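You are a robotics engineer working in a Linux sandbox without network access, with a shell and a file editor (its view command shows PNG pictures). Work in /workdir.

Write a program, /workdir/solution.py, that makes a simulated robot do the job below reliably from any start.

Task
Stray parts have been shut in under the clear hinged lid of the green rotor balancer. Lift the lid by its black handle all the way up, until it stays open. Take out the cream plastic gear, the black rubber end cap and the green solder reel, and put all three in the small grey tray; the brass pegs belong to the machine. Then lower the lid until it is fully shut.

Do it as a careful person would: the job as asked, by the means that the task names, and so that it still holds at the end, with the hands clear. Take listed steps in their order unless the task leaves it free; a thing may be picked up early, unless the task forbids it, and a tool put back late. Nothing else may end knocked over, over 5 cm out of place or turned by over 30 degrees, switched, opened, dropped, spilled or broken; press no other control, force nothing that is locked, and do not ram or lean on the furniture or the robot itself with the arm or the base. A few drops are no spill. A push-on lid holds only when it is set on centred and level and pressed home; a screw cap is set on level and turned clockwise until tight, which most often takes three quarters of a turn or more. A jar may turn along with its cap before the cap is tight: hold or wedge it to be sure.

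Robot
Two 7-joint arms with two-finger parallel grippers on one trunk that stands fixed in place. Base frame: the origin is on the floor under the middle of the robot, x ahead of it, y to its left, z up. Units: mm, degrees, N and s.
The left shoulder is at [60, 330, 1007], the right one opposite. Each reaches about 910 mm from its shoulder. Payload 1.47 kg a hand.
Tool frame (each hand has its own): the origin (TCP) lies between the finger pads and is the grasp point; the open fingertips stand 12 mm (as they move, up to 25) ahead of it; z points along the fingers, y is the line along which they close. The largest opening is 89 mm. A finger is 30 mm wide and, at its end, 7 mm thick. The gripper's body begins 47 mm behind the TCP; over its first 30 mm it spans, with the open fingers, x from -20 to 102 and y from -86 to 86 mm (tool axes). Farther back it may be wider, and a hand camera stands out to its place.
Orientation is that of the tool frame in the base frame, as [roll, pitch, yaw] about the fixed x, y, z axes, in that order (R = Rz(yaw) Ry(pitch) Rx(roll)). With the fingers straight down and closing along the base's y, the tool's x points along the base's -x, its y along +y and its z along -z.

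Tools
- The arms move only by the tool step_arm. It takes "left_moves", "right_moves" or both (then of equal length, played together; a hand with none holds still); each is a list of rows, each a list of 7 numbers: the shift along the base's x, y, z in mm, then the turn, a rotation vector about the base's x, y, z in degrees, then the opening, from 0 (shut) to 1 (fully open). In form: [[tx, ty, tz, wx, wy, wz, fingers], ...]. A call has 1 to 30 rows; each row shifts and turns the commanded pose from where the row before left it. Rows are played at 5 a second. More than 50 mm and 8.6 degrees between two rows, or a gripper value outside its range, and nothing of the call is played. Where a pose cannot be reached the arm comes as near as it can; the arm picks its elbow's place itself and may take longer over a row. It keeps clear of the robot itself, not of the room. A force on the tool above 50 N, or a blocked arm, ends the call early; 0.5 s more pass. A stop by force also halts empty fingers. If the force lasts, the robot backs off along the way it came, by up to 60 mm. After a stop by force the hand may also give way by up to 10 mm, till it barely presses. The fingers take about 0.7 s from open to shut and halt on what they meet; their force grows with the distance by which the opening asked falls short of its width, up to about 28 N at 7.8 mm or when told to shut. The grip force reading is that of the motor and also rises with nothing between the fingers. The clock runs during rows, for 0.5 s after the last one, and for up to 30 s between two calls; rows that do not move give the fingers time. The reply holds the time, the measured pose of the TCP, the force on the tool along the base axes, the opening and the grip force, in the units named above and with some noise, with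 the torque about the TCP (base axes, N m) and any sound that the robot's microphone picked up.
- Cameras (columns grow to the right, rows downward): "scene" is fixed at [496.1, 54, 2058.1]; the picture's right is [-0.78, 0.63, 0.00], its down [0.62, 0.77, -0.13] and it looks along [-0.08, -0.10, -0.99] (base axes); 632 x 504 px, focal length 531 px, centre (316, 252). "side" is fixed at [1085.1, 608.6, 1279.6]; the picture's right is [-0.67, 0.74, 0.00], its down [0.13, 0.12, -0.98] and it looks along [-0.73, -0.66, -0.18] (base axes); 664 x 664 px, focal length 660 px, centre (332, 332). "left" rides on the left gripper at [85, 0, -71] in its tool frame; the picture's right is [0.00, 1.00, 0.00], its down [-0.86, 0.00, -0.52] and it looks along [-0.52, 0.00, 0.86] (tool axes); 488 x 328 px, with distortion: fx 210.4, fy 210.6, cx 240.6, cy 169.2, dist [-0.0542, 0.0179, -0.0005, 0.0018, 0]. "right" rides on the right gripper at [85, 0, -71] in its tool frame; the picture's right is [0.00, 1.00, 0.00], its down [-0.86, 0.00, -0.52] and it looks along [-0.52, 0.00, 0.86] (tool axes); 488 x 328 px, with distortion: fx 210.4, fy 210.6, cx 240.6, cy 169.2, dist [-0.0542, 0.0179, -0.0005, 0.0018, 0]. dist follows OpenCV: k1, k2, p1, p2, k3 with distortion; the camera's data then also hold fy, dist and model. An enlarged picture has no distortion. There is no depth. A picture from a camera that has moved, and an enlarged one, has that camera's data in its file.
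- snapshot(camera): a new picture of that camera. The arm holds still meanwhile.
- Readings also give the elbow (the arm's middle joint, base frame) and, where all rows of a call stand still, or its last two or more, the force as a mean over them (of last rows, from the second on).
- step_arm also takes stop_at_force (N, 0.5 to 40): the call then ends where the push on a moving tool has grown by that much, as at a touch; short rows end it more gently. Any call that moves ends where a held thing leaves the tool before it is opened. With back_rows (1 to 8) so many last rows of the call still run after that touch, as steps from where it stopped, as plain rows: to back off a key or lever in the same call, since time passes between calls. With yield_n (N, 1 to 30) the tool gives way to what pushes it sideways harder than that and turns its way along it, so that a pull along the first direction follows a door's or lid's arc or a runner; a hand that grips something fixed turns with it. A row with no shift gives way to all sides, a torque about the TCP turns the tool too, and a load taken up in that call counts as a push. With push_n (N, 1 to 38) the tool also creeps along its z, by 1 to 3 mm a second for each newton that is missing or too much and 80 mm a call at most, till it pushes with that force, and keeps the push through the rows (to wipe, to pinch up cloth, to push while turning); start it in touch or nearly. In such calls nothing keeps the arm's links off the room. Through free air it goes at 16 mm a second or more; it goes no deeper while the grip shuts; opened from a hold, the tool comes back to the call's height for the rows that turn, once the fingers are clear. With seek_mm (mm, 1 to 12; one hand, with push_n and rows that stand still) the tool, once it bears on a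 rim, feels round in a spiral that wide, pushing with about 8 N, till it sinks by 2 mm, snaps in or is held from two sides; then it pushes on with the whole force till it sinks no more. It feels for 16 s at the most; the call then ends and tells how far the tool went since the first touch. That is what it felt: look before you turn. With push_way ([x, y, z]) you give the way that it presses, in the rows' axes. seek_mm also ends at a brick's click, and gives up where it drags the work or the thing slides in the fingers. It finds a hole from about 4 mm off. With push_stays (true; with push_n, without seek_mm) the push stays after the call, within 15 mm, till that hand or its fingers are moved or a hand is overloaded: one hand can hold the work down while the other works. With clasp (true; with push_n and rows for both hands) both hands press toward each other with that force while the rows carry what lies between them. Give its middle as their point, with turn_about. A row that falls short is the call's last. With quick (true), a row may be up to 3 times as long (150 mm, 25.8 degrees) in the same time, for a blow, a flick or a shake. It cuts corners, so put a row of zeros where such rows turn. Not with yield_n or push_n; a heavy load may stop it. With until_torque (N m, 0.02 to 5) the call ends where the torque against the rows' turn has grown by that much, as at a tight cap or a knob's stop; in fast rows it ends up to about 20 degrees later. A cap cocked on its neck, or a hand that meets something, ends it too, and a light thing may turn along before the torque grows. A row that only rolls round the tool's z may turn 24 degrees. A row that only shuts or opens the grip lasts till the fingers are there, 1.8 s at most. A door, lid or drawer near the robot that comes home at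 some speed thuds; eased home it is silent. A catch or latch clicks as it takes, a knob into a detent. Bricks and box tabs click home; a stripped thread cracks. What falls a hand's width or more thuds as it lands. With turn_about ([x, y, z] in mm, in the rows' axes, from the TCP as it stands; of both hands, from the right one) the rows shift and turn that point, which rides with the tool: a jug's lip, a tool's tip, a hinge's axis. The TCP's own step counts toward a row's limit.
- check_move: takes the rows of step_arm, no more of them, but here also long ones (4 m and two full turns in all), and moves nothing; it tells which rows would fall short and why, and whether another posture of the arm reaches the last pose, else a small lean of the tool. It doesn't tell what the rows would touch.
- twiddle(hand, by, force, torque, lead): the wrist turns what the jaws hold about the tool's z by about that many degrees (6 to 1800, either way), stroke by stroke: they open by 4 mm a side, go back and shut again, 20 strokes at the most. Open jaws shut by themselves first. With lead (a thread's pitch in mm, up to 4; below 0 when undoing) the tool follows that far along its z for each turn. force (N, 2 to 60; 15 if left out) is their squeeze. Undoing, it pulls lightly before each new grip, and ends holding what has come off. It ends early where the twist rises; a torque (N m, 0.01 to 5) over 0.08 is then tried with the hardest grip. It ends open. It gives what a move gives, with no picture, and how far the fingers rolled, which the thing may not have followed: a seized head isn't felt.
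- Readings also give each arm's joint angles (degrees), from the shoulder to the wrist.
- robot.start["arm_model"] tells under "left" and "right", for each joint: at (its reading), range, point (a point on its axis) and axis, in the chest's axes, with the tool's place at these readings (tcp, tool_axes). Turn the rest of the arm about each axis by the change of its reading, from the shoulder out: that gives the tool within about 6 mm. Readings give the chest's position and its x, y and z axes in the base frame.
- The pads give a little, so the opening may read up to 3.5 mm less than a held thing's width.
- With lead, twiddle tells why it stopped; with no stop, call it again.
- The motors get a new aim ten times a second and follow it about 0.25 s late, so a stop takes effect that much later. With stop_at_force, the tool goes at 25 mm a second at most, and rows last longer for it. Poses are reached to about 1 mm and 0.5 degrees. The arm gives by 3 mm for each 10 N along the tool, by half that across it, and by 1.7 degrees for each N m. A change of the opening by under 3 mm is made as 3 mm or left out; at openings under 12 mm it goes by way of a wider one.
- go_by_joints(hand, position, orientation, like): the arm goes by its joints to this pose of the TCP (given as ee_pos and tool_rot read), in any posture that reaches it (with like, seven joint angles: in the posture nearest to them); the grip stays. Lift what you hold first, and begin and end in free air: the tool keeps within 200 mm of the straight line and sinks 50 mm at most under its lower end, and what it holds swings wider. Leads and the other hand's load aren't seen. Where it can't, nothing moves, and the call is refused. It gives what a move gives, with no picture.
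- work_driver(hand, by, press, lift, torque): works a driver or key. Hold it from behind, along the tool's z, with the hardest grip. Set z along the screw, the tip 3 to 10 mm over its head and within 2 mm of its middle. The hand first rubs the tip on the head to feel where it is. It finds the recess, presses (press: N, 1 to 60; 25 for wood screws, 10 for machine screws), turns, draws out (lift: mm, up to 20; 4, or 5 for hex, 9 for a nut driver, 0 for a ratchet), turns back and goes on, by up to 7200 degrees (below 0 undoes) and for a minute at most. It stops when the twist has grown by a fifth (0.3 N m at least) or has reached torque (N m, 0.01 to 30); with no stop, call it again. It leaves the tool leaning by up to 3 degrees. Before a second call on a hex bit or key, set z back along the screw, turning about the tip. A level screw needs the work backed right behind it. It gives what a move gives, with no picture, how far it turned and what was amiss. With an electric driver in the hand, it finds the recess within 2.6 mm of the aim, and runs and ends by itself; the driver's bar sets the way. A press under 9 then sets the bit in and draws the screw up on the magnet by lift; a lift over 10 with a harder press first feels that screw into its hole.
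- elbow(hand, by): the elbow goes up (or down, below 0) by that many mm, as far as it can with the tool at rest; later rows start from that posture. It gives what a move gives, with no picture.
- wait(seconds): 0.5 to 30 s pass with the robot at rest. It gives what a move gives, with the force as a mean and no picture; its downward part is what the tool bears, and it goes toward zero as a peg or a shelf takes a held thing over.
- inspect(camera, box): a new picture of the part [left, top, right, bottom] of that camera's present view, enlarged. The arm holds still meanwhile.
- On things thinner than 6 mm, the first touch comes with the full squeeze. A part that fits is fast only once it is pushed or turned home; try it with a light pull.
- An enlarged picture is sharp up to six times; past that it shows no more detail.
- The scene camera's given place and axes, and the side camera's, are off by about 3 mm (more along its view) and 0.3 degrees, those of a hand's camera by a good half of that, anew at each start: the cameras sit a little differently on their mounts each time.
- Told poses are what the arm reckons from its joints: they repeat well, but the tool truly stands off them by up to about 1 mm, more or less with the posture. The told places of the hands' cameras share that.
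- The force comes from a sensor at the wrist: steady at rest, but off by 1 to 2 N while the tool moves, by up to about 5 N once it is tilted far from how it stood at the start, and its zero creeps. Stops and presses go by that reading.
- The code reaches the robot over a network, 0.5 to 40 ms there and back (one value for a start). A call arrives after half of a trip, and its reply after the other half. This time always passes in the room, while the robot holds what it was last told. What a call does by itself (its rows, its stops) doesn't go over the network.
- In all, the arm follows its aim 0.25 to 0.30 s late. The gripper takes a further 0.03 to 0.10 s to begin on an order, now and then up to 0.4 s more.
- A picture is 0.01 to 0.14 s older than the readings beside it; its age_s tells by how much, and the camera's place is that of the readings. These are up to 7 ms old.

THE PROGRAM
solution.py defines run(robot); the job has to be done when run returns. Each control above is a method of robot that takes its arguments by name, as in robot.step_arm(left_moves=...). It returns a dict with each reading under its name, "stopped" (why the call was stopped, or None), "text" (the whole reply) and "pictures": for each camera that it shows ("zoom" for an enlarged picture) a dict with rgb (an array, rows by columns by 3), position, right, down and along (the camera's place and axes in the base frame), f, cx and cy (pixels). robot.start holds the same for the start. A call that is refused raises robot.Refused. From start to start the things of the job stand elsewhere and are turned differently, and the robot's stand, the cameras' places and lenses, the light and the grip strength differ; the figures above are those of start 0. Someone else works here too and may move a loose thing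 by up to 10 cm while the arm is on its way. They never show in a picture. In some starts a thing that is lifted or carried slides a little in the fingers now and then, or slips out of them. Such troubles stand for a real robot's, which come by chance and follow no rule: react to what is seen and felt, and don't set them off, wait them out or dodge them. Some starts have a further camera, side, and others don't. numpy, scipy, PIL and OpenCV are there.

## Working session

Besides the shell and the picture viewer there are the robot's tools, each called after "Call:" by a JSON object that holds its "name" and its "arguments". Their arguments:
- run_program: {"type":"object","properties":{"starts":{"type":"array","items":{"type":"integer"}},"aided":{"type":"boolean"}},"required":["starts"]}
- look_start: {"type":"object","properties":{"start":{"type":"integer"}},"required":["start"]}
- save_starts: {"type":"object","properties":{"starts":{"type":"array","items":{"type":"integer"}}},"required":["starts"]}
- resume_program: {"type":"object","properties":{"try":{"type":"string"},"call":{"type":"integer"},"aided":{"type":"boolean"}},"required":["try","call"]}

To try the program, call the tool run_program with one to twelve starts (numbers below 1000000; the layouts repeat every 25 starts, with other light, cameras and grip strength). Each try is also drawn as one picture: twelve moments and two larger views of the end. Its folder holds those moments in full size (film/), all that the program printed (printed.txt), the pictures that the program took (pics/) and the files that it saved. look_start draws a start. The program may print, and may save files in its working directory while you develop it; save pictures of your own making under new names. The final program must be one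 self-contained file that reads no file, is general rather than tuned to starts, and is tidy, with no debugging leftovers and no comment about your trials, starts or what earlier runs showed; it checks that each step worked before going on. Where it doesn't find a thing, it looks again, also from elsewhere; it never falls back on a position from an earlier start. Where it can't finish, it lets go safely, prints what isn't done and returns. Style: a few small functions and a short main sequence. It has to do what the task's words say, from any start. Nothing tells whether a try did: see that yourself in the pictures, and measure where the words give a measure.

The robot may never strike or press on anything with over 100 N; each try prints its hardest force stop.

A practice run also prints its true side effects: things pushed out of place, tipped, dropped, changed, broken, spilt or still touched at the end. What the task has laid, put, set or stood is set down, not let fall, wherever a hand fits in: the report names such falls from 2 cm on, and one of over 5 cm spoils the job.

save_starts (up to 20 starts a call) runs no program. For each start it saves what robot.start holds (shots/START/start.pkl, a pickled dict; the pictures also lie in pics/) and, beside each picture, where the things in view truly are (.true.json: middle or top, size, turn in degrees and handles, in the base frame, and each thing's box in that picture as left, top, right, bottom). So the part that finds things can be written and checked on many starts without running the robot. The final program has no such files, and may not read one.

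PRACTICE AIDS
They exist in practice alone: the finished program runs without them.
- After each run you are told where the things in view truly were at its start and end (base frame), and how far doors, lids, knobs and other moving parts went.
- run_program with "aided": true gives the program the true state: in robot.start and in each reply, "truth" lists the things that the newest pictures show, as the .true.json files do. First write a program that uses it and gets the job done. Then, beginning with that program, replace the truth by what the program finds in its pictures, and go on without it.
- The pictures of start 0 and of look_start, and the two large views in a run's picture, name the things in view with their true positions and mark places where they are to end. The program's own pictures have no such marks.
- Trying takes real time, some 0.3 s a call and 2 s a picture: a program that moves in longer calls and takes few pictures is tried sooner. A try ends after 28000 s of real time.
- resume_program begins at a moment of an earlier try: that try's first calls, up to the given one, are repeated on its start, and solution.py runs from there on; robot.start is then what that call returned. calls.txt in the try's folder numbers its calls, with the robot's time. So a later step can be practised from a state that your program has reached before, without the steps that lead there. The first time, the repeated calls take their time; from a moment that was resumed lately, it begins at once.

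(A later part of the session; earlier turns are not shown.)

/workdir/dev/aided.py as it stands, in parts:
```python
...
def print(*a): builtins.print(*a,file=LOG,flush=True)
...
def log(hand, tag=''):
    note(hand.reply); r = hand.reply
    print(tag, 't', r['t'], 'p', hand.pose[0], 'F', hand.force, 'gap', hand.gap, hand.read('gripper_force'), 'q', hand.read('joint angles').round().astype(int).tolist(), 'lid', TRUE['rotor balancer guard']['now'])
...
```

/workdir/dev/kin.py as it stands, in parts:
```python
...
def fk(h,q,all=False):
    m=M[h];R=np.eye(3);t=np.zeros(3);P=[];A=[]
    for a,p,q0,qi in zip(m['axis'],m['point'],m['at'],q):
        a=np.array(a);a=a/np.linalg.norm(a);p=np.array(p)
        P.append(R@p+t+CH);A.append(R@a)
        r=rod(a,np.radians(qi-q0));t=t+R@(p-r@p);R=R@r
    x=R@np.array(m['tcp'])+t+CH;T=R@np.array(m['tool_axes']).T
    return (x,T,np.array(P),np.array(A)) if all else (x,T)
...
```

```bash
cd /workdir && cat > /tmp/a.py <<'E'
import sys,re; sys.path.insert(0,'dev')
from kin import *
np.set_printoptions(precision=0,suppress=True,linewidth=200)
for s in (10,5,1):
  print('==',s)
  for l in open(f'runs/009_start{s}/log.txt'):
    m=re.search(r'^(.*?) (off|t) .* q \[(.*?)\]',l)
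    if m and re.match('grip$|swing (40|48|8|9)|tips|open|survey|lip|bar',m.group(1)):
        q=[float(v) for v in m.group(3).split(',')]
        x,T,P,A=fk('right',q,True)
        w=P[4]-P[1];w/=np.linalg.norm(w);e=P[3]-P[1];e-=w*(e@w)
        up=np.array([0,0,1.]);up-=w*(up@w);up/=np.linalg.norm(up);left=np.cross(up,w)
        print(m.group(1),np.array(q),'elbow',P[3],'swivel from up (+left)',np.degrees(np.arctan2(e@left,e@up)).round())
E
python /tmp/a.py; tail -30 runs/009_start10/calls.txt | cut -c1-150 | head -5; grep -n . runs/009_start10/calls.txt | sed -n 20,40p | cut -c1-120
```

```text
== 10
grip [-56. -37.  68. 162. -42. -25. -19.] elbow [  11. -170. 1253.] swivel from up (+left) 35.0
swing 8.0 [-27. -34.  38. 162. -54. -10. -17.] elbow [ -41. -242. 1273.] swivel from up (+left) 22.0
swing 40.0 [ 16. -36.   2. 137. -38.  25. -44.] elbow [ -65. -364. 1275.] swivel from up (+left) 2.0
swing 48.0 [ 17. -31.   1. 127. -37.  26. -47.] elbow [ -41. -360. 1285.] swivel from up (+left) 1.0
swing 80.0 [ 14.   8.  -2.  76. -33.  21. -56.] elbow [ 150. -309. 1290.] swivel from up (+left) 0.0
swing 88.0 [ 11.  26.   1.  46. -25.  31. -67.] elbow [ 232. -296. 1247.] swivel from up (+left) -1.0
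tips [ -12.   32.   60.   44.   98.  -24. -136.] elbow [ 243. -322. 1242.] swivel from up (+left) -39.0
swing 93.5 [  -8.   38.   71.   31.   96.  -30. -150.] elbow [ 259. -308. 1227.] swivel from up (+left) -56.0
swing 96.5 [ -10.   37.   69.   35.   95.  -29. -146.] elbow [ 257. -315. 1230.] swivel from up (+left) -52.0
open [ 20.   8.  -9.  69. -27.  25. -62.] elbow [ 149. -306. 1290.] swivel from up (+left) 2.0
survey [  4. -28.  14. 146. -33.  16.  49.] elbow [ -33. -324. 1290.] swivel from up (+left) 8.0
survey [ 22. -27.  -2. 145. -50.  21.  60.] elbow [ -19. -364. 1292.] swivel from up (+left) -1.0
survey [ 34. -27. -13. 144. -58.  25.  66.] elbow [  -6. -389. 1291.] swivel from up (+left) -7.0
survey [ 31. -27. -10. 144. -56.  23.  64.] elbow [ -10. -383. 1292.] swivel from up (+left) -6.0
lip [ 49.  13. -51.  80. -66.  -1. -14.] elbow [ 155. -283. 1285.] swivel from up (+left) 13.0
lip held [ 49.  13. -51.  80. -65.  -1. -15.] elbow [ 155. -283. 1285.] swivel from up (+left) 13.0
swing 88.0 [ 47.  12. -48.  80. -62.   0. -19.] elbow [ 154. -287. 1286.] swivel from up (+left) 12.0
bar held [ 30.  30. -35.  45.   7.  29. -80.] elbow [ 234. -264. 1239.] swivel from up (+left) 22.0
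swing 80.1 [ 55.  13. -51.  75. -10.  18. -70.] elbow [ 150. -273. 1285.] swivel from up (+left) 14.0
swing 48.7 [ 62. -35. -29. 122. -69.  44. -29.] elbow [  21. -457. 1273.] swivel from up (+left) -28.0
swing 40.8 [ 60. -41. -27. 132. -72.  45. -24.] elbow [   2. -478. 1259.] swivel from up (+left) -29.0
swing 9.4 [ 55. -35. -34. 156. -97.  32.   7.] elbow [   8. -455. 1272.] swivel from up (+left) -22.0
== 5
grip [ 22.  -8.  23. 146. -86.  30.  30.] elbow [  59. -308. 1304.] swivel from up (+left) 3.0
swing 87.4 [ 23.  28.  11.  42. -53.  43. -46.] elbow [ 225. -249. 1241.] swivel from up (+left) -7.0
tips [  15.   12.    4.   70. -101.    9.   97.] elbow [ 167. -297. 1283.] swivel from up (+left) -1.0
swing 93.5 [ 11.  26.   9.  52. -80.   8.  73.] elbow [ 230. -289. 1248.] swivel from up (+left) -5.0
swing 96.5 [ 11.  31.  12.  46. -75.   9.  65.] elbow [ 249. -282. 1232.] swivel from up (+left) -8.0
open [ 18.  12.  18.  61. -58.  43. -38.] elbow [ 159. -281. 1283.] swivel from up (+left) -5.0
survey [  8. -22.  34. 135. -42.  32.  75.] elbow [ -13. -311. 1295.] swivel from up (+left) 15.0
survey [  2. -24.  39. 135. -37.  30.  71.] elbow [ -23. -300. 1291.] swivel from up (+left) 18.0
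survey [ 10. -21.  33. 135. -44.  32.  76.] elbow [  -8. -313. 1296.] swivel from up (+left) 14.0
survey [ 42. -17.   4. 133. -57.  40.  84.] elbow [  31. -351. 1303.] swivel from up (+left) 1.0
survey [ 51. -17.  -4. 133. -59.  42.  86.] elbow [  41. -360. 1303.] swivel from up (+left) -1.0
lip [ 41.  24. -24.  57. -43.  26. -38.] elbow [ 197. -239. 1255.] swivel from up (+left) 12.0
lip held [ 41.  24. -24.  57. -43.  26. -38.] elbow [ 197. -239. 1255.] swivel from up (+left) 12.0
swing 87.4 [ 58.  11. -36.  78. -82.  23.  -3.] elbow [ 138. -264. 1287.] swivel from up (+left) 8.0
bar held [ 41.  29. -27.  43. -25.  36. -53.] elbow [ 214. -228. 1241.] swivel from up (+left) 17.0
swing 48.4 [ 73. -23. -19. 114. -69.  58. -15.] elbow [  56. -401. 1296.] swivel from up (+left) -12.0
swing 40.5 [ 72. -27. -16. 123. -69.  59.  -9.] elbow [  47. -418. 1291.] swivel from up (+left) -11.0
swing 9.3 [ 71. -20. -19. 147. -80.  46.  19.] elbow [  59. -386. 1299.] swivel from up (+left) -7.0
== 1
grip [  6. -20.  44. 153. -73.  25.  26.] elbow [  -8. -300. 1295.] swivel from up (+left) 15.0
swing 82.5 [ 15.   5.  19.  74. -61.  40. -31.] elbow [ 128. -294. 1295.] swivel from up (+left) -2.0
swing 90.0 [ 18.  22.  21.  48. -57.  48. -44.] elbow [ 202. -264. 1260.] swivel from up (+left) -11.0
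tips [   0.    6.   22.   76. -104.   11.   99.] elbow [ 139. -310. 1293.] swivel from up (+left) -3.0
swing 93.5 [  1.  14.  22.  68. -98.  11.  89.] elbow [ 178. -308. 1279.] swivel from up (+left) -7.0
swing 96.5 [  2.  18.  23.  63. -95.  11.  85.] elbow [ 196. -305. 1271.] swivel from up (+left) -9.0
open [  9.   2.  27.  73. -59.  43. -34.] elbow [ 113. -298. 1298.] swivel from up (+left) -1.0
survey [  2. -36.  44. 142. -23.  31.  64.] elbow [ -83. -298. 1266.] swivel from up (+left) 30.0
survey [ 16. -29.  32. 140. -38.  36.  74.] elbow [ -47. -332. 1285.] swivel from up (+left) 19.0
survey [ 52. -24.   1. 138. -56.  47.  87.] elbow [  15. -386. 1296.] swivel from up (+left) 1.0
survey [ 82. -26. -23. 137. -67.  57.  93.] elbow [  69. -417. 1292.] swivel from up (+left) -13.0
lip [ 68.  16. -50.  72. -46.  24. -33.] elbow [ 140. -240. 1279.] swivel from up (+left) 16.0
lip held [ 68.  16. -50.  72. -45.  24. -33.] elbow [ 140. -240. 1279.] swivel from up (+left) 16.0
swing 90.0 [ 87.   7. -64.  82. -74.  25. -10.] elbow [ 110. -274. 1295.] swivel from up (+left) 9.0
bar held [ 59.  27. -51.  51. -10.  37. -60.] elbow [ 179. -212. 1253.] swivel from up (+left) 29.0
swing 82.6 [ 93.  13. -74.  76. -38.  29. -40.] elbow [ 106. -247. 1289.] swivel from up (+left) 18.0
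swing 8.9 [103. -33. -38. 151. -83.  66.  23.] elbow [ 120. -444. 1275.] swivel from up (+left) -23.0
129 201.3 s step_arm
130 202.5 s step_arm
131 205.5 s step_arm
132 207.3 s step_arm
133 208.9 s step_arm
20:20 32.6 s step_arm
21:21 34.4 s step_arm
22:22 36.2 s step_arm
23:23 38.4 s step_arm
24:24 40.1 s step_arm
25:25 41.8 s step_arm
26:26 41.9 s snapshot
27:27 41.9 s inspect
28:28 43.7 s step_arm
29:29 47.3 s step_arm
30:30 49.7 s step_arm
31:31 50.6 s step_arm
32:32 53.3 s step_arm
33:33 54.3 s wait
34:34 59.0 s step_arm
35:35 60.8 s step_arm
36:36 60.8 s snapshot
37:37 60.9 s inspect
38:38 66.0 s step_arm
39:39 67.2 s step_arm
40:40 67.2 s snapshot
```

```bash
cd /workdir && cat dev/show.py dev/mont.py dev/rect.py && python - <<'E'
import sys; sys.path.insert(0,'dev')
import pickle,numpy as np,cv2
ims=[]
for i in range(15):
    s=pickle.load(open(f'shots/{i}/start.pkl','rb'))
    ims.append(s['pictures']['right']['rgb'])
    if i==0: print({k:(v if k!='rgb' else v.shape) for k,v in s['pictures']['right'].items()}); print({k:(v if k!='rgb' else v.shape) for k,v in s['pictures']['scene'].items()})
    print(i,s['right_ee_pos'],s['right_tool_rot'],s['pictures']['right']['rgb'].shape,round(s['pictures']['right']['f']),s['pictures']['scene']['rgb'].shape,np.round(s['pictures']['scene']['position']),round(s['pictures']['scene']['f']),list(s['pictures']))
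ims=[cv2.resize(i,(390,262)) for i in ims]+[np.zeros((262,390,3),np.uint8)]
cv2.imwrite('dev/m1.png',np.vstack([np.hstack(ims[r*4:r*4+4]) for r in range(4)])[:,:,::-1])
E
```

```text
import pickle,sys,glob,re; sys.path.insert(0,'/workdir/dev')
from mont import mont
# usage: show.py cols scale regex which run...
cols,scale,rx,which=int(sys.argv[1]),float(sys.argv[2]),sys.argv[3],sys.argv[4]
ims=[];lab=[]
for r in sys.argv[5:]:
  for f in sorted(glob.glob(f'/workdir/runs/{r}*/pics.pkl')):
    for i,p in enumerate(pickle.load(open(f,'rb'))):
        if re.search(rx,p['tag']):
            q=p['zoom'] if which=='z' and p.get('zoom') else p['pic']
            ims.append(q['rgb']);lab.append(f"{f.split('/')[-2]} {i} {p['tag']}")
mont(ims,cols,'/workdir/dev/m1.png',scale,lab)
import sys
from PIL import Image, ImageDraw
def mont(files,cols,out,scale=1,labels=None):
    ims=[Image.open(f).convert('RGB') if isinstance(f,str) else Image.fromarray(f) for f in files]
    w=int(max(i.width for i in ims)*scale);h=int(max(i.height for i in ims)*scale)
    rows=(len(ims)+cols-1)//cols
    M=Image.new('RGB',(w*cols,h*rows))
    for k,i in enumerate(ims):
        i=i.resize((int(i.width*scale),int(i.height*scale)),Image.LANCZOS)
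        ImageDraw.Draw(i).text((3,3),str(labels[k]) if labels else str(k),fill=(255,0,0))
        M.paste(i,((k%cols)*w,(k//cols)*h))
    M.save(out)
if __name__=='__main__':
    mont(sys.argv[4:],int(sys.argv[2]),sys.argv[1],float(sys.argv[3]),sys.argv[4:])
import numpy as np,cv2
def proj(p,X):
    d=X-p['position'];z=d@p['along'];a,b=d@p['right']/z,d@p['down']/z
    if 'dist' in p:
        k1,k2,p1,p2,_=p['dist'];r=a*a+b*b;f=1+k1*r+k2*r*r
        a,b=a*f+2*p1*a*b+p2*(r+2*a*a),b*f+p1*(r+2*b*b)+2*p2*a*b
    return p['cx']+p['f']*a,p['cy']+p.get('fy',p['f'])*b
def rect(p,c,u,v,half,s,step=10):
    n=int(2*half*s);a,b=np.meshgrid((np.arange(n)-n/2)/s,(np.arange(n)-n/2)/s)
    U,V=proj(p,np.array(c)+a[...,None]*u+b[...,None]*v)
    im=cv2.remap(p['rgb'],(U-.5).astype('f4'),(V-.5).astype('f4'),cv2.INTER_CUBIC)
    for t in range(-int(half//step)*step,int(half)+1,step):
        k=int(n/2+t*s);im[k:k+1,::3]=(255,0,0) if t==0 else (0,0,255);im[::3,k:k+1]=(255,0,0) if t==0 else (0,0,255)
    return im
{'position': array([ 242.3, -331.2, 1301.2]), 'right': array([0.0036, 1.    , 0.0018]), 'down': array([ 0.8569, -0.004 ,  0.5155]), 'along': array([ 5.155e-01, -2.000e-04, -8.569e-01]), 'f': 210.4, 'cx': 240.6, 'cy': 169.2, 'fy': 210.6, 'dist': array([-0.0542,  0.0179, -0.0005,  0.0018,  0.    ]), 'model': 'radial', 'age_s': 0.017, 'rgb': (328, 488, 3)}
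{'position': array([ 496.1,   54. , 2058.1]), 'right': array([-0.7778,  0.6285,  0.    ]), 'down': array([ 0.6232,  0.7712, -0.1296]), 'along': array([-0.0814, -0.1008, -0.9916]), 'f': 531.0, 'cx': 316.0, 'cy': 252.0, 'age_s': 0.119, 'rgb': (504, 632, 3)}
0 [327.4, -330.3, 1229.8] [179.9, 0.0, 179.9] (328, 488, 3) 210 (504, 632, 3) [ 496.   54. 2058.] 531 ['scene', 'right', 'left', 'side']
1 [327.0, -330.0, 1229.3] [-180.0, 0.0, -180.0] (328, 488, 3) 210 (504, 632, 3) [ 368.   90. 2050.] 592 ['scene', 'right', 'left', 'side']
2 [326.9, -329.8, 1229.4] [180.0, 0.0, -180.0] (328, 488, 3) 210 (504, 632, 3) [ 350.    4. 2056.] 521 ['scene', 'right', 'left', 'side']
3 [327.1, -330.1, 1229.1] [-180.0, 0.0, -180.0] (328, 488, 3) 210 (504, 632, 3) [ 375.  182. 2039.] 540 ['scene', 'right', 'left', 'side']
4 [327.0, -330.1, 1229.2] [180.0, 0.0, 180.0] (328, 488, 3) 210 (504, 632, 3) [ 606.    6. 2024.] 520 ['scene', 'right', 'left', 'side']
5 [327.1, -330.1, 1229.3] [180.0, 0.0, -180.0] (328, 488, 3) 210 (504, 632, 3) [ 680.  123. 2027.] 566 ['scene', 'right', 'left', 'side']
6 [326.9, -329.6, 1229.2] [-179.9, 0.0, 180.0] (328, 488, 3) 210 (504, 632, 3) [  93.   39. 2053.] 538 ['scene', 'right', 'left', 'side']
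7 [327.2, -330.0, 1229.5] [-180.0, 0.0, -180.0] (328, 488, 3) 210 (504, 632, 3) [ 327.  -24. 2038.] 547 ['scene', 'right', 'left', 'side']
8 [326.9, -329.7, 1229.4] [-180.0, 0.0, 180.0] (328, 488, 3) 210 (504, 632, 3) [ 372. -252. 2002.] 606 ['scene', 'right', 'left', 'side']
9 [327.2, -330.1, 1229.4] [-179.9, 0.0, 180.0] (328, 488, 3) 210 (504, 632, 3) [ 648. -193. 2033.] 477 ['scene', 'right', 'left', 'side']
10 [327.0, -330.1, 1229.4] [180.0, 0.0, -180.0] (328, 488, 3) 210 (504, 632, 3) [ 743.   92. 2005.] 524 ['scene', 'right', 'left', 'side']
11 [327.0, -330.3, 1229.4] [-180.0, 0.0, -180.0] (328, 488, 3) 210 (504, 632, 3) [ 297.   18. 2039.] 489 ['scene', 'right', 'left', 'side']
12 [327.0, -329.8, 1229.6] [-179.9, 0.0, 179.9] (328, 488, 3) 210 (504, 632, 3) [ 580.  -41. 2086.] 530 ['scene', 'right', 'left', 'side']
13 [326.6, -329.7, 1229.7] [-180.0, 0.0, -179.9] (328, 488, 3) 210 (504, 632, 3) [ 520. -138. 2050.] 541 ['scene', 'right', 'left', 'side']
14 [327.5, -329.8, 1228.7] [-179.8, -0.1, -180.0] (328, 488, 3) 210 (504, 632, 3) [ 599.   66. 2038.] 605 ['scene', 'right', 'left', 'side']
```

View /workdir/dev/m1.png

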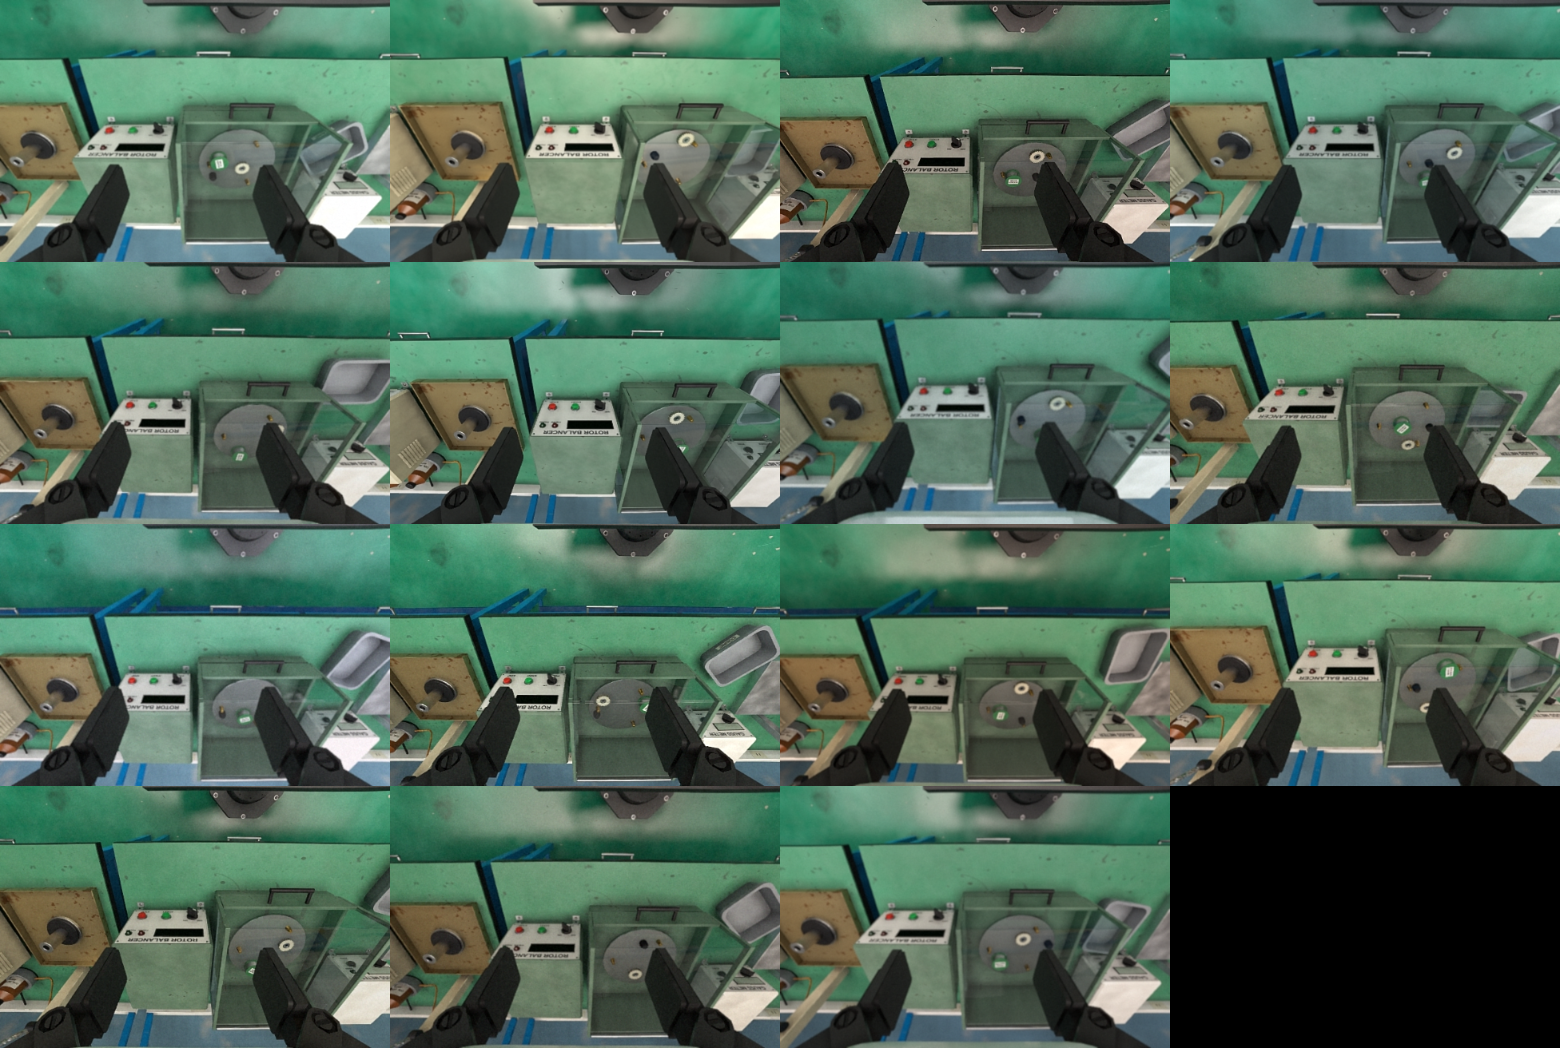

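```bash
cd /workdir && python dev/show.py 6 0.4 '^(bar|top|shut)' z 009_start10 009_start5 009_start6 009_start0 && python -c "
import pickle
for p in pickle.load(open('runs/009_start10/pics.pkl','rb')): print(p['tag'], None if p['zoom'] is None else (p['zoom']['rgb'].shape, round(p['zoom']['f'])), end='; ')
print({k:v for k,v in p['zoom'].items() if k!='rgb'})
"
```

```text
scene0 None; bar ((327, 488, 3), 570); bar ((327, 488, 3), 642); top ((327, 488, 3), 336); top ((327, 488, 3), 369); survey ((327, 488, 3), 383); scene None; hover reel ((327, 488, 3), 434); tray held reel None; tray ((327, 488, 3), 341); survey ((327, 488, 3), 381); scene None; hover gear ((327, 488, 3), 456); tray held gear None; tray ((327, 488, 3), 342); survey ((327, 488, 3), 383); scene None; hover cap ((327, 488, 3), 444); tray held cap None; tray ((327, 488, 3), 343); survey ((327, 488, 3), 384); scene None; top ((327, 488, 3), 370); top ((327, 488, 3), 330); shut ((327, 488, 3), 331); {'position': array([ 351.9, -115.2, 1021.3]), 'right': array([6.419e-01, 3.000e-04, 7.669e-01]), 'down': array([-0.3997, -0.8533,  0.3349]), 'along': array([ 0.6544, -0.5214, -0.5475]), 'f': 330.7, 'cx': 244.6, 'cy': 237.1, 'age_s': 0.041}
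```

View /workdir/dev/m1.png

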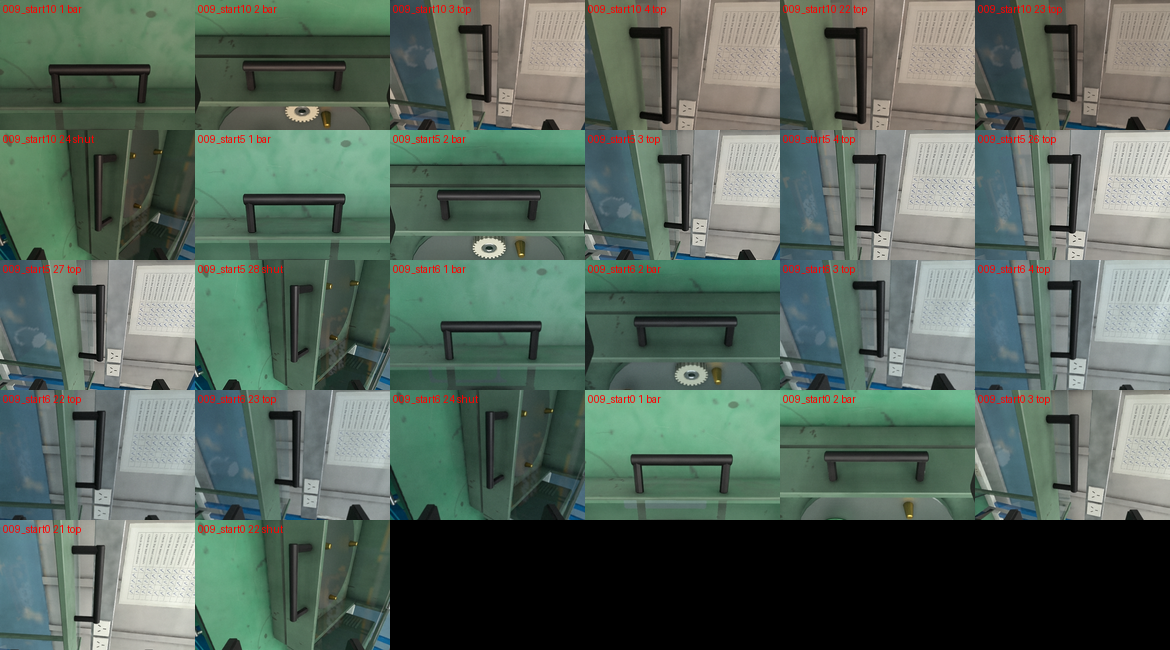

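```bash
cd /workdir && python dev/show.py 5 0.64 '^(survey)' z 009_ && cp dev/m1.png dev/m2.png && python dev/show.py 5 0.64 '^(hover)' z 009_
```

```text
(no output)
```

View /workdir/dev/m2.png

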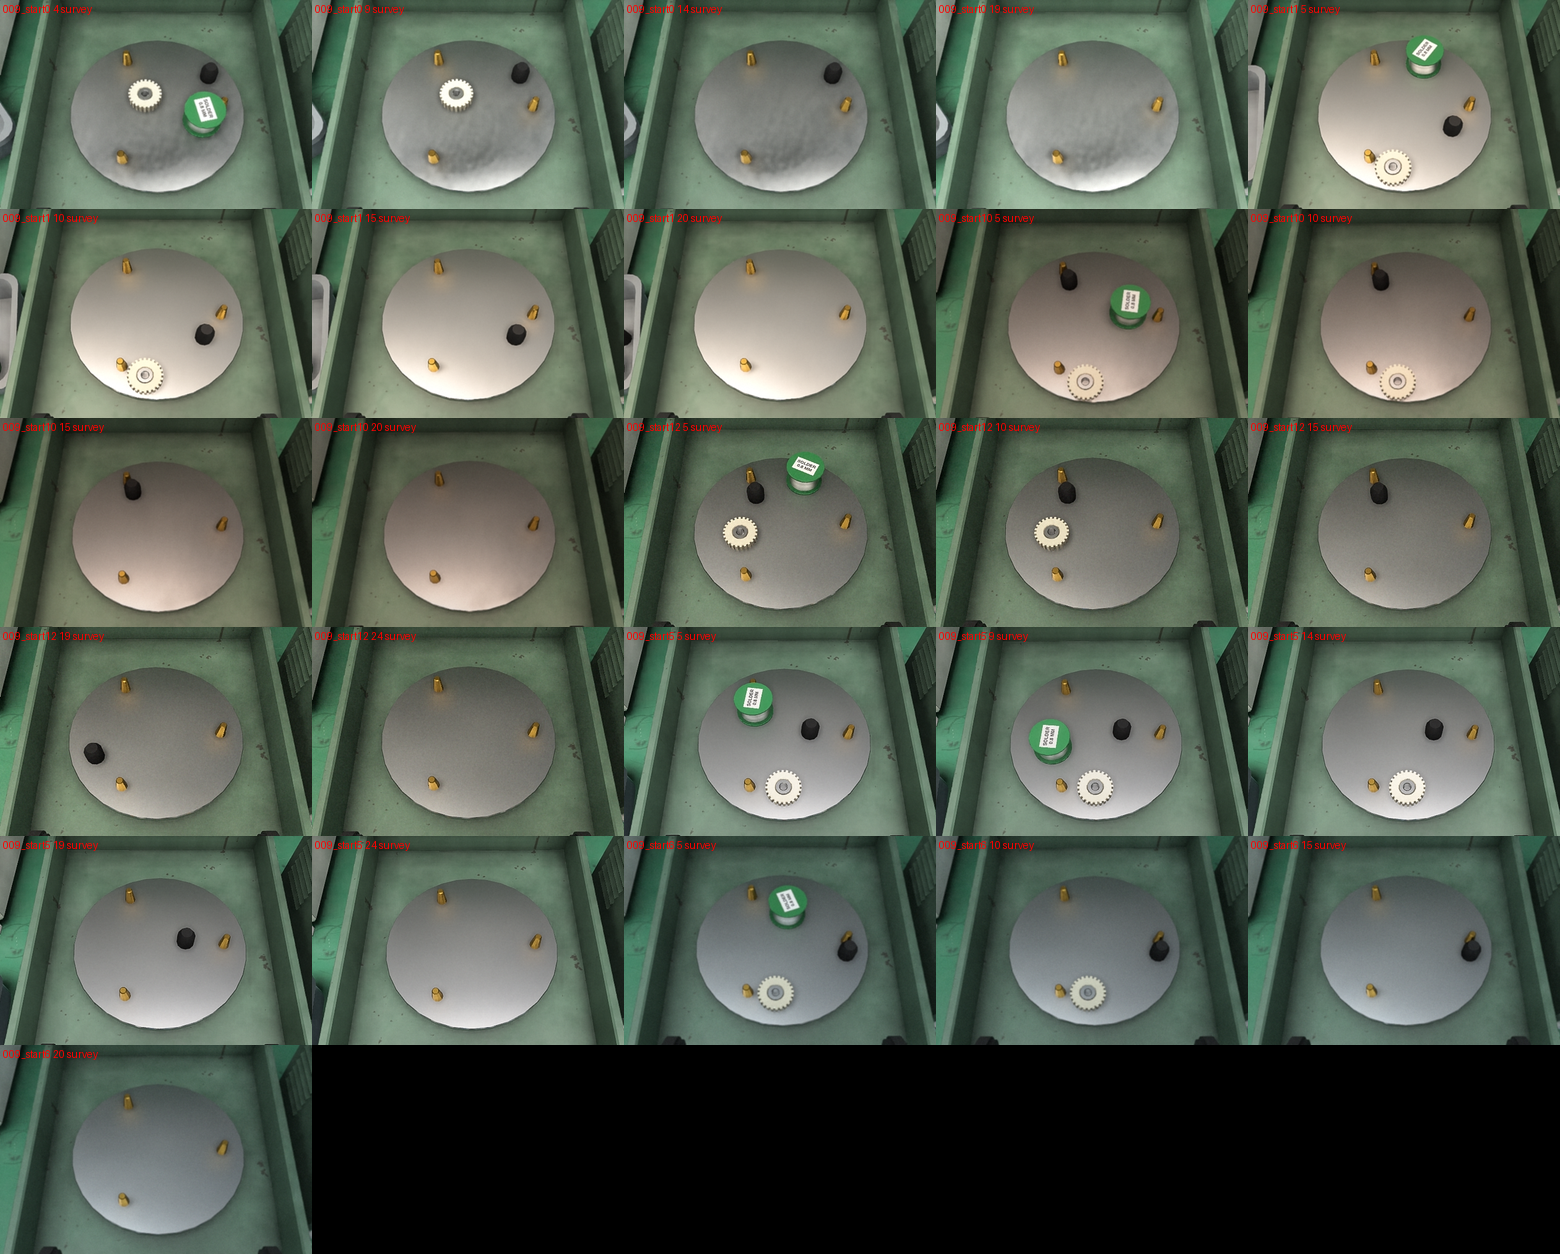

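View /workdir/dev/m1.png

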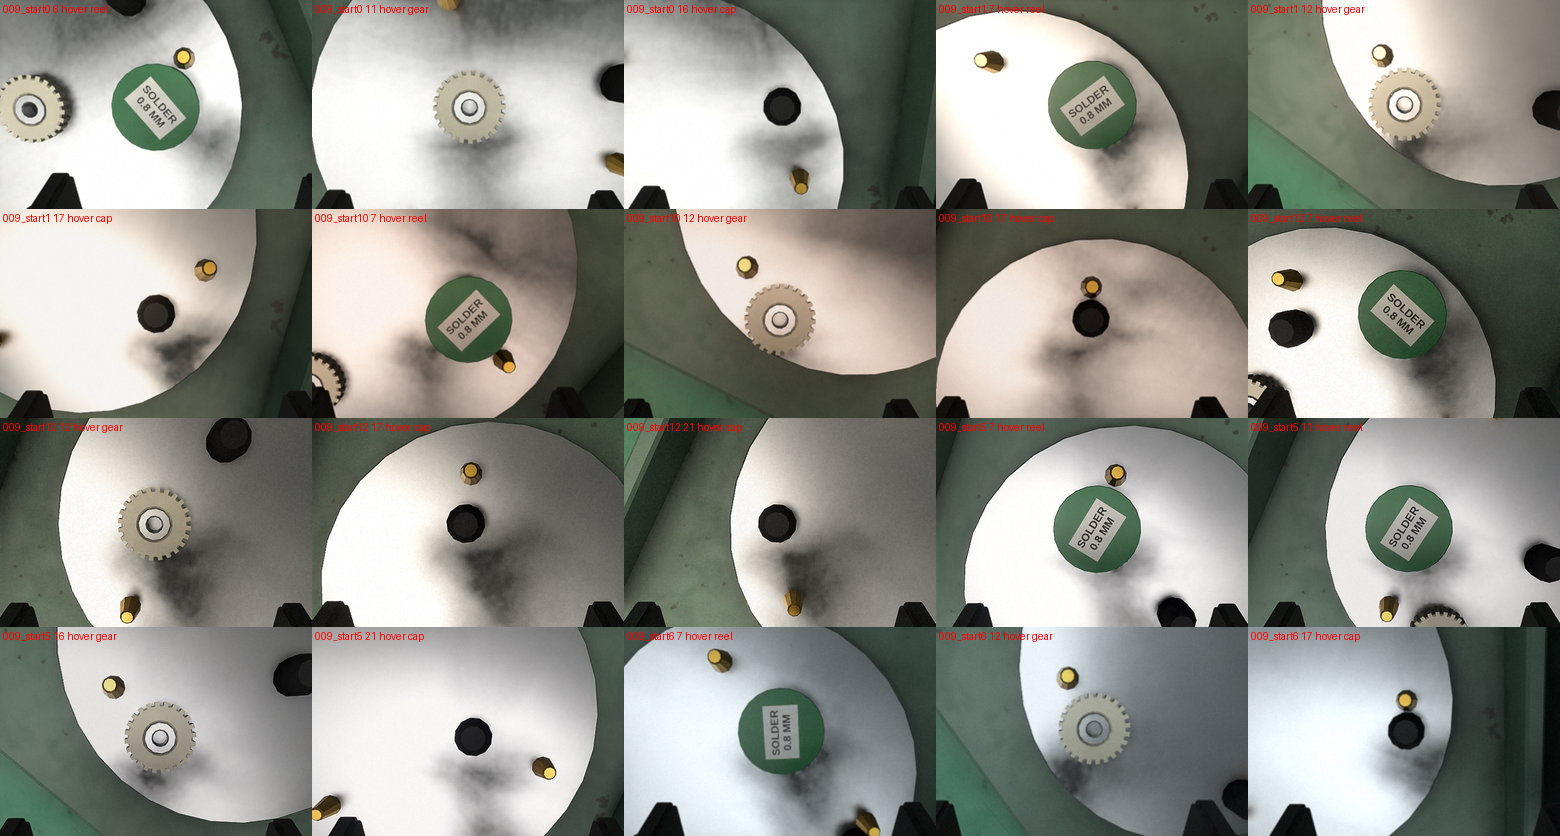

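```bash
cd /workdir && python dev/show.py 5 0.64 '^(tray held)' p 009_ && cp dev/m1.png dev/m2.png && python dev/show.py 5 0.64 '^(tray$|lost)' z 009_; grep -B7 -A2 LOST runs/009_start{5,12}/log.txt | cut -d- -f2- | cut -c1-260; ls runs/009_start5
```

```text
   ! ["stopped in row 13 (right hand): the force on the tool changed by as much as was asked; the commanded pose now lies on the row's line, as far along as the tool got"]
touch -5.4 t 79.0 p [257.7  42.5  88.7] F [ 0.1 -0.1  0.5] gap 70.0 0.5 q [12, 44, 24, 77, -25, 44, 18] lid 95.0
eased 0.9 t 80.1 p [257.6  42.3  95. ] F [-0.1  0.4  0.4] gap 70.0 0.1 q [12, 44, 24, 77, -25, 44, 18] lid 95.0
gripped t 81.6 p [257.7  42.3  95. ] F [0.  0.3 0.1] gap 0.0 20.9 q [12, 44, 24, 76, -25, 45, 18] lid 95.0
lifted t 83.3 p [257.3  42.4 130.2] F [0.2 0.2 0. ] gap 0.0 21.6 q [12, 41, 25, 74, -24, 49, 17] lid 95.0
   in hand [-58.9 -42.7  30.8] [-1.3 -0.  14.4] 0
view t 86.5 p [ 23.5 227.1 190.2] F [0.3 0.  0.8] gap 0.0 21.2 q [19, 20, 36, 106, -25, 24, 17] lid 95.0
5.0, 'tilt': 0, 'foot_top_z': [866.0, 896.0]}
survey t 94.0 p [ 19.8  -0.8 270.1] F [-0.9  0.9 -0.1] gap 88.8 0.1 q [2, -24, 39, 135, -37, 30, 71] lid 95.0
reel {'name': 'solder reel', 'centre': [641.0, 33.0, 881.0], 'size': [56.0, 53.0, 30.0], 'yaw': -5.0, 'tilt': 0, 'foot_top_z': [866.0, 896.0]} grasp 38.8 70 [-4. 20.  0.  0.]
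-
   ! ["stopped in row 12 (right hand): the force on the tool changed by as much as was asked; the commanded pose now lies on the row's line, as far along as the tool got"]
touch -3.4 t 167.7 p [262.6  37.3  93.3] F [-0.5 -0.4  0.9] gap 41.7 0.0 q [0, 32, 31, 98, -28, 36, 22] lid 95.0
eased 0.1 t 168.9 p [262.3  36.8  96.8] F [-0.3 -0.4  0.2] gap 41.7 0.1 q [0, 31, 31, 98, -27, 37, 22] lid 95.0
gripped t 170.4 p [262.3  36.5  96.7] F [-0.2 -0.3  0.3] gap 0.0 22.6 q [0, 31, 31, 98, -28, 37, 22] lid 95.0
lifted t 172.2 p [262.4  36.7 132.1] F [-0.2 -0.4  0.4] gap 0.0 22.4 q [-1, 29, 32, 96, -25, 41, 20] lid 95.0
   in hand [-72.  -74.6  31.3] [-1.8  0.  19.3] 0
view t 176.2 p [-40.6 307.2 190. ] F [-0.4 -1.1  0.6] gap 0.0 23.1 q [16, 15, 48, 115, -26, 22, 18] lid 95.0
20.0, 'tilt': 0, 'foot_top_z': [866.0, 890.0]}
survey t 184.3 p [ 19.8   0.6 270. ] F [-0.1 -0.2  1.3] gap 88.7 0.1 q [-10, -52, 51, 149, 14, 28, 32] lid 95.0
cap {'name': 'axle end cap', 'centre': [574.0, 5.0, 878.0], 'size': [26.0, 26.0, 24.0], 'yaw': -20.0, 'tilt': 0, 'foot_top_z': [866.0, 890.0]} grasp 33.7 42 [-4. 20.  0.  0.]
calls.txt
film
film.png
log.txt
pics
pics.pkl
printed.txt
solution.py
```

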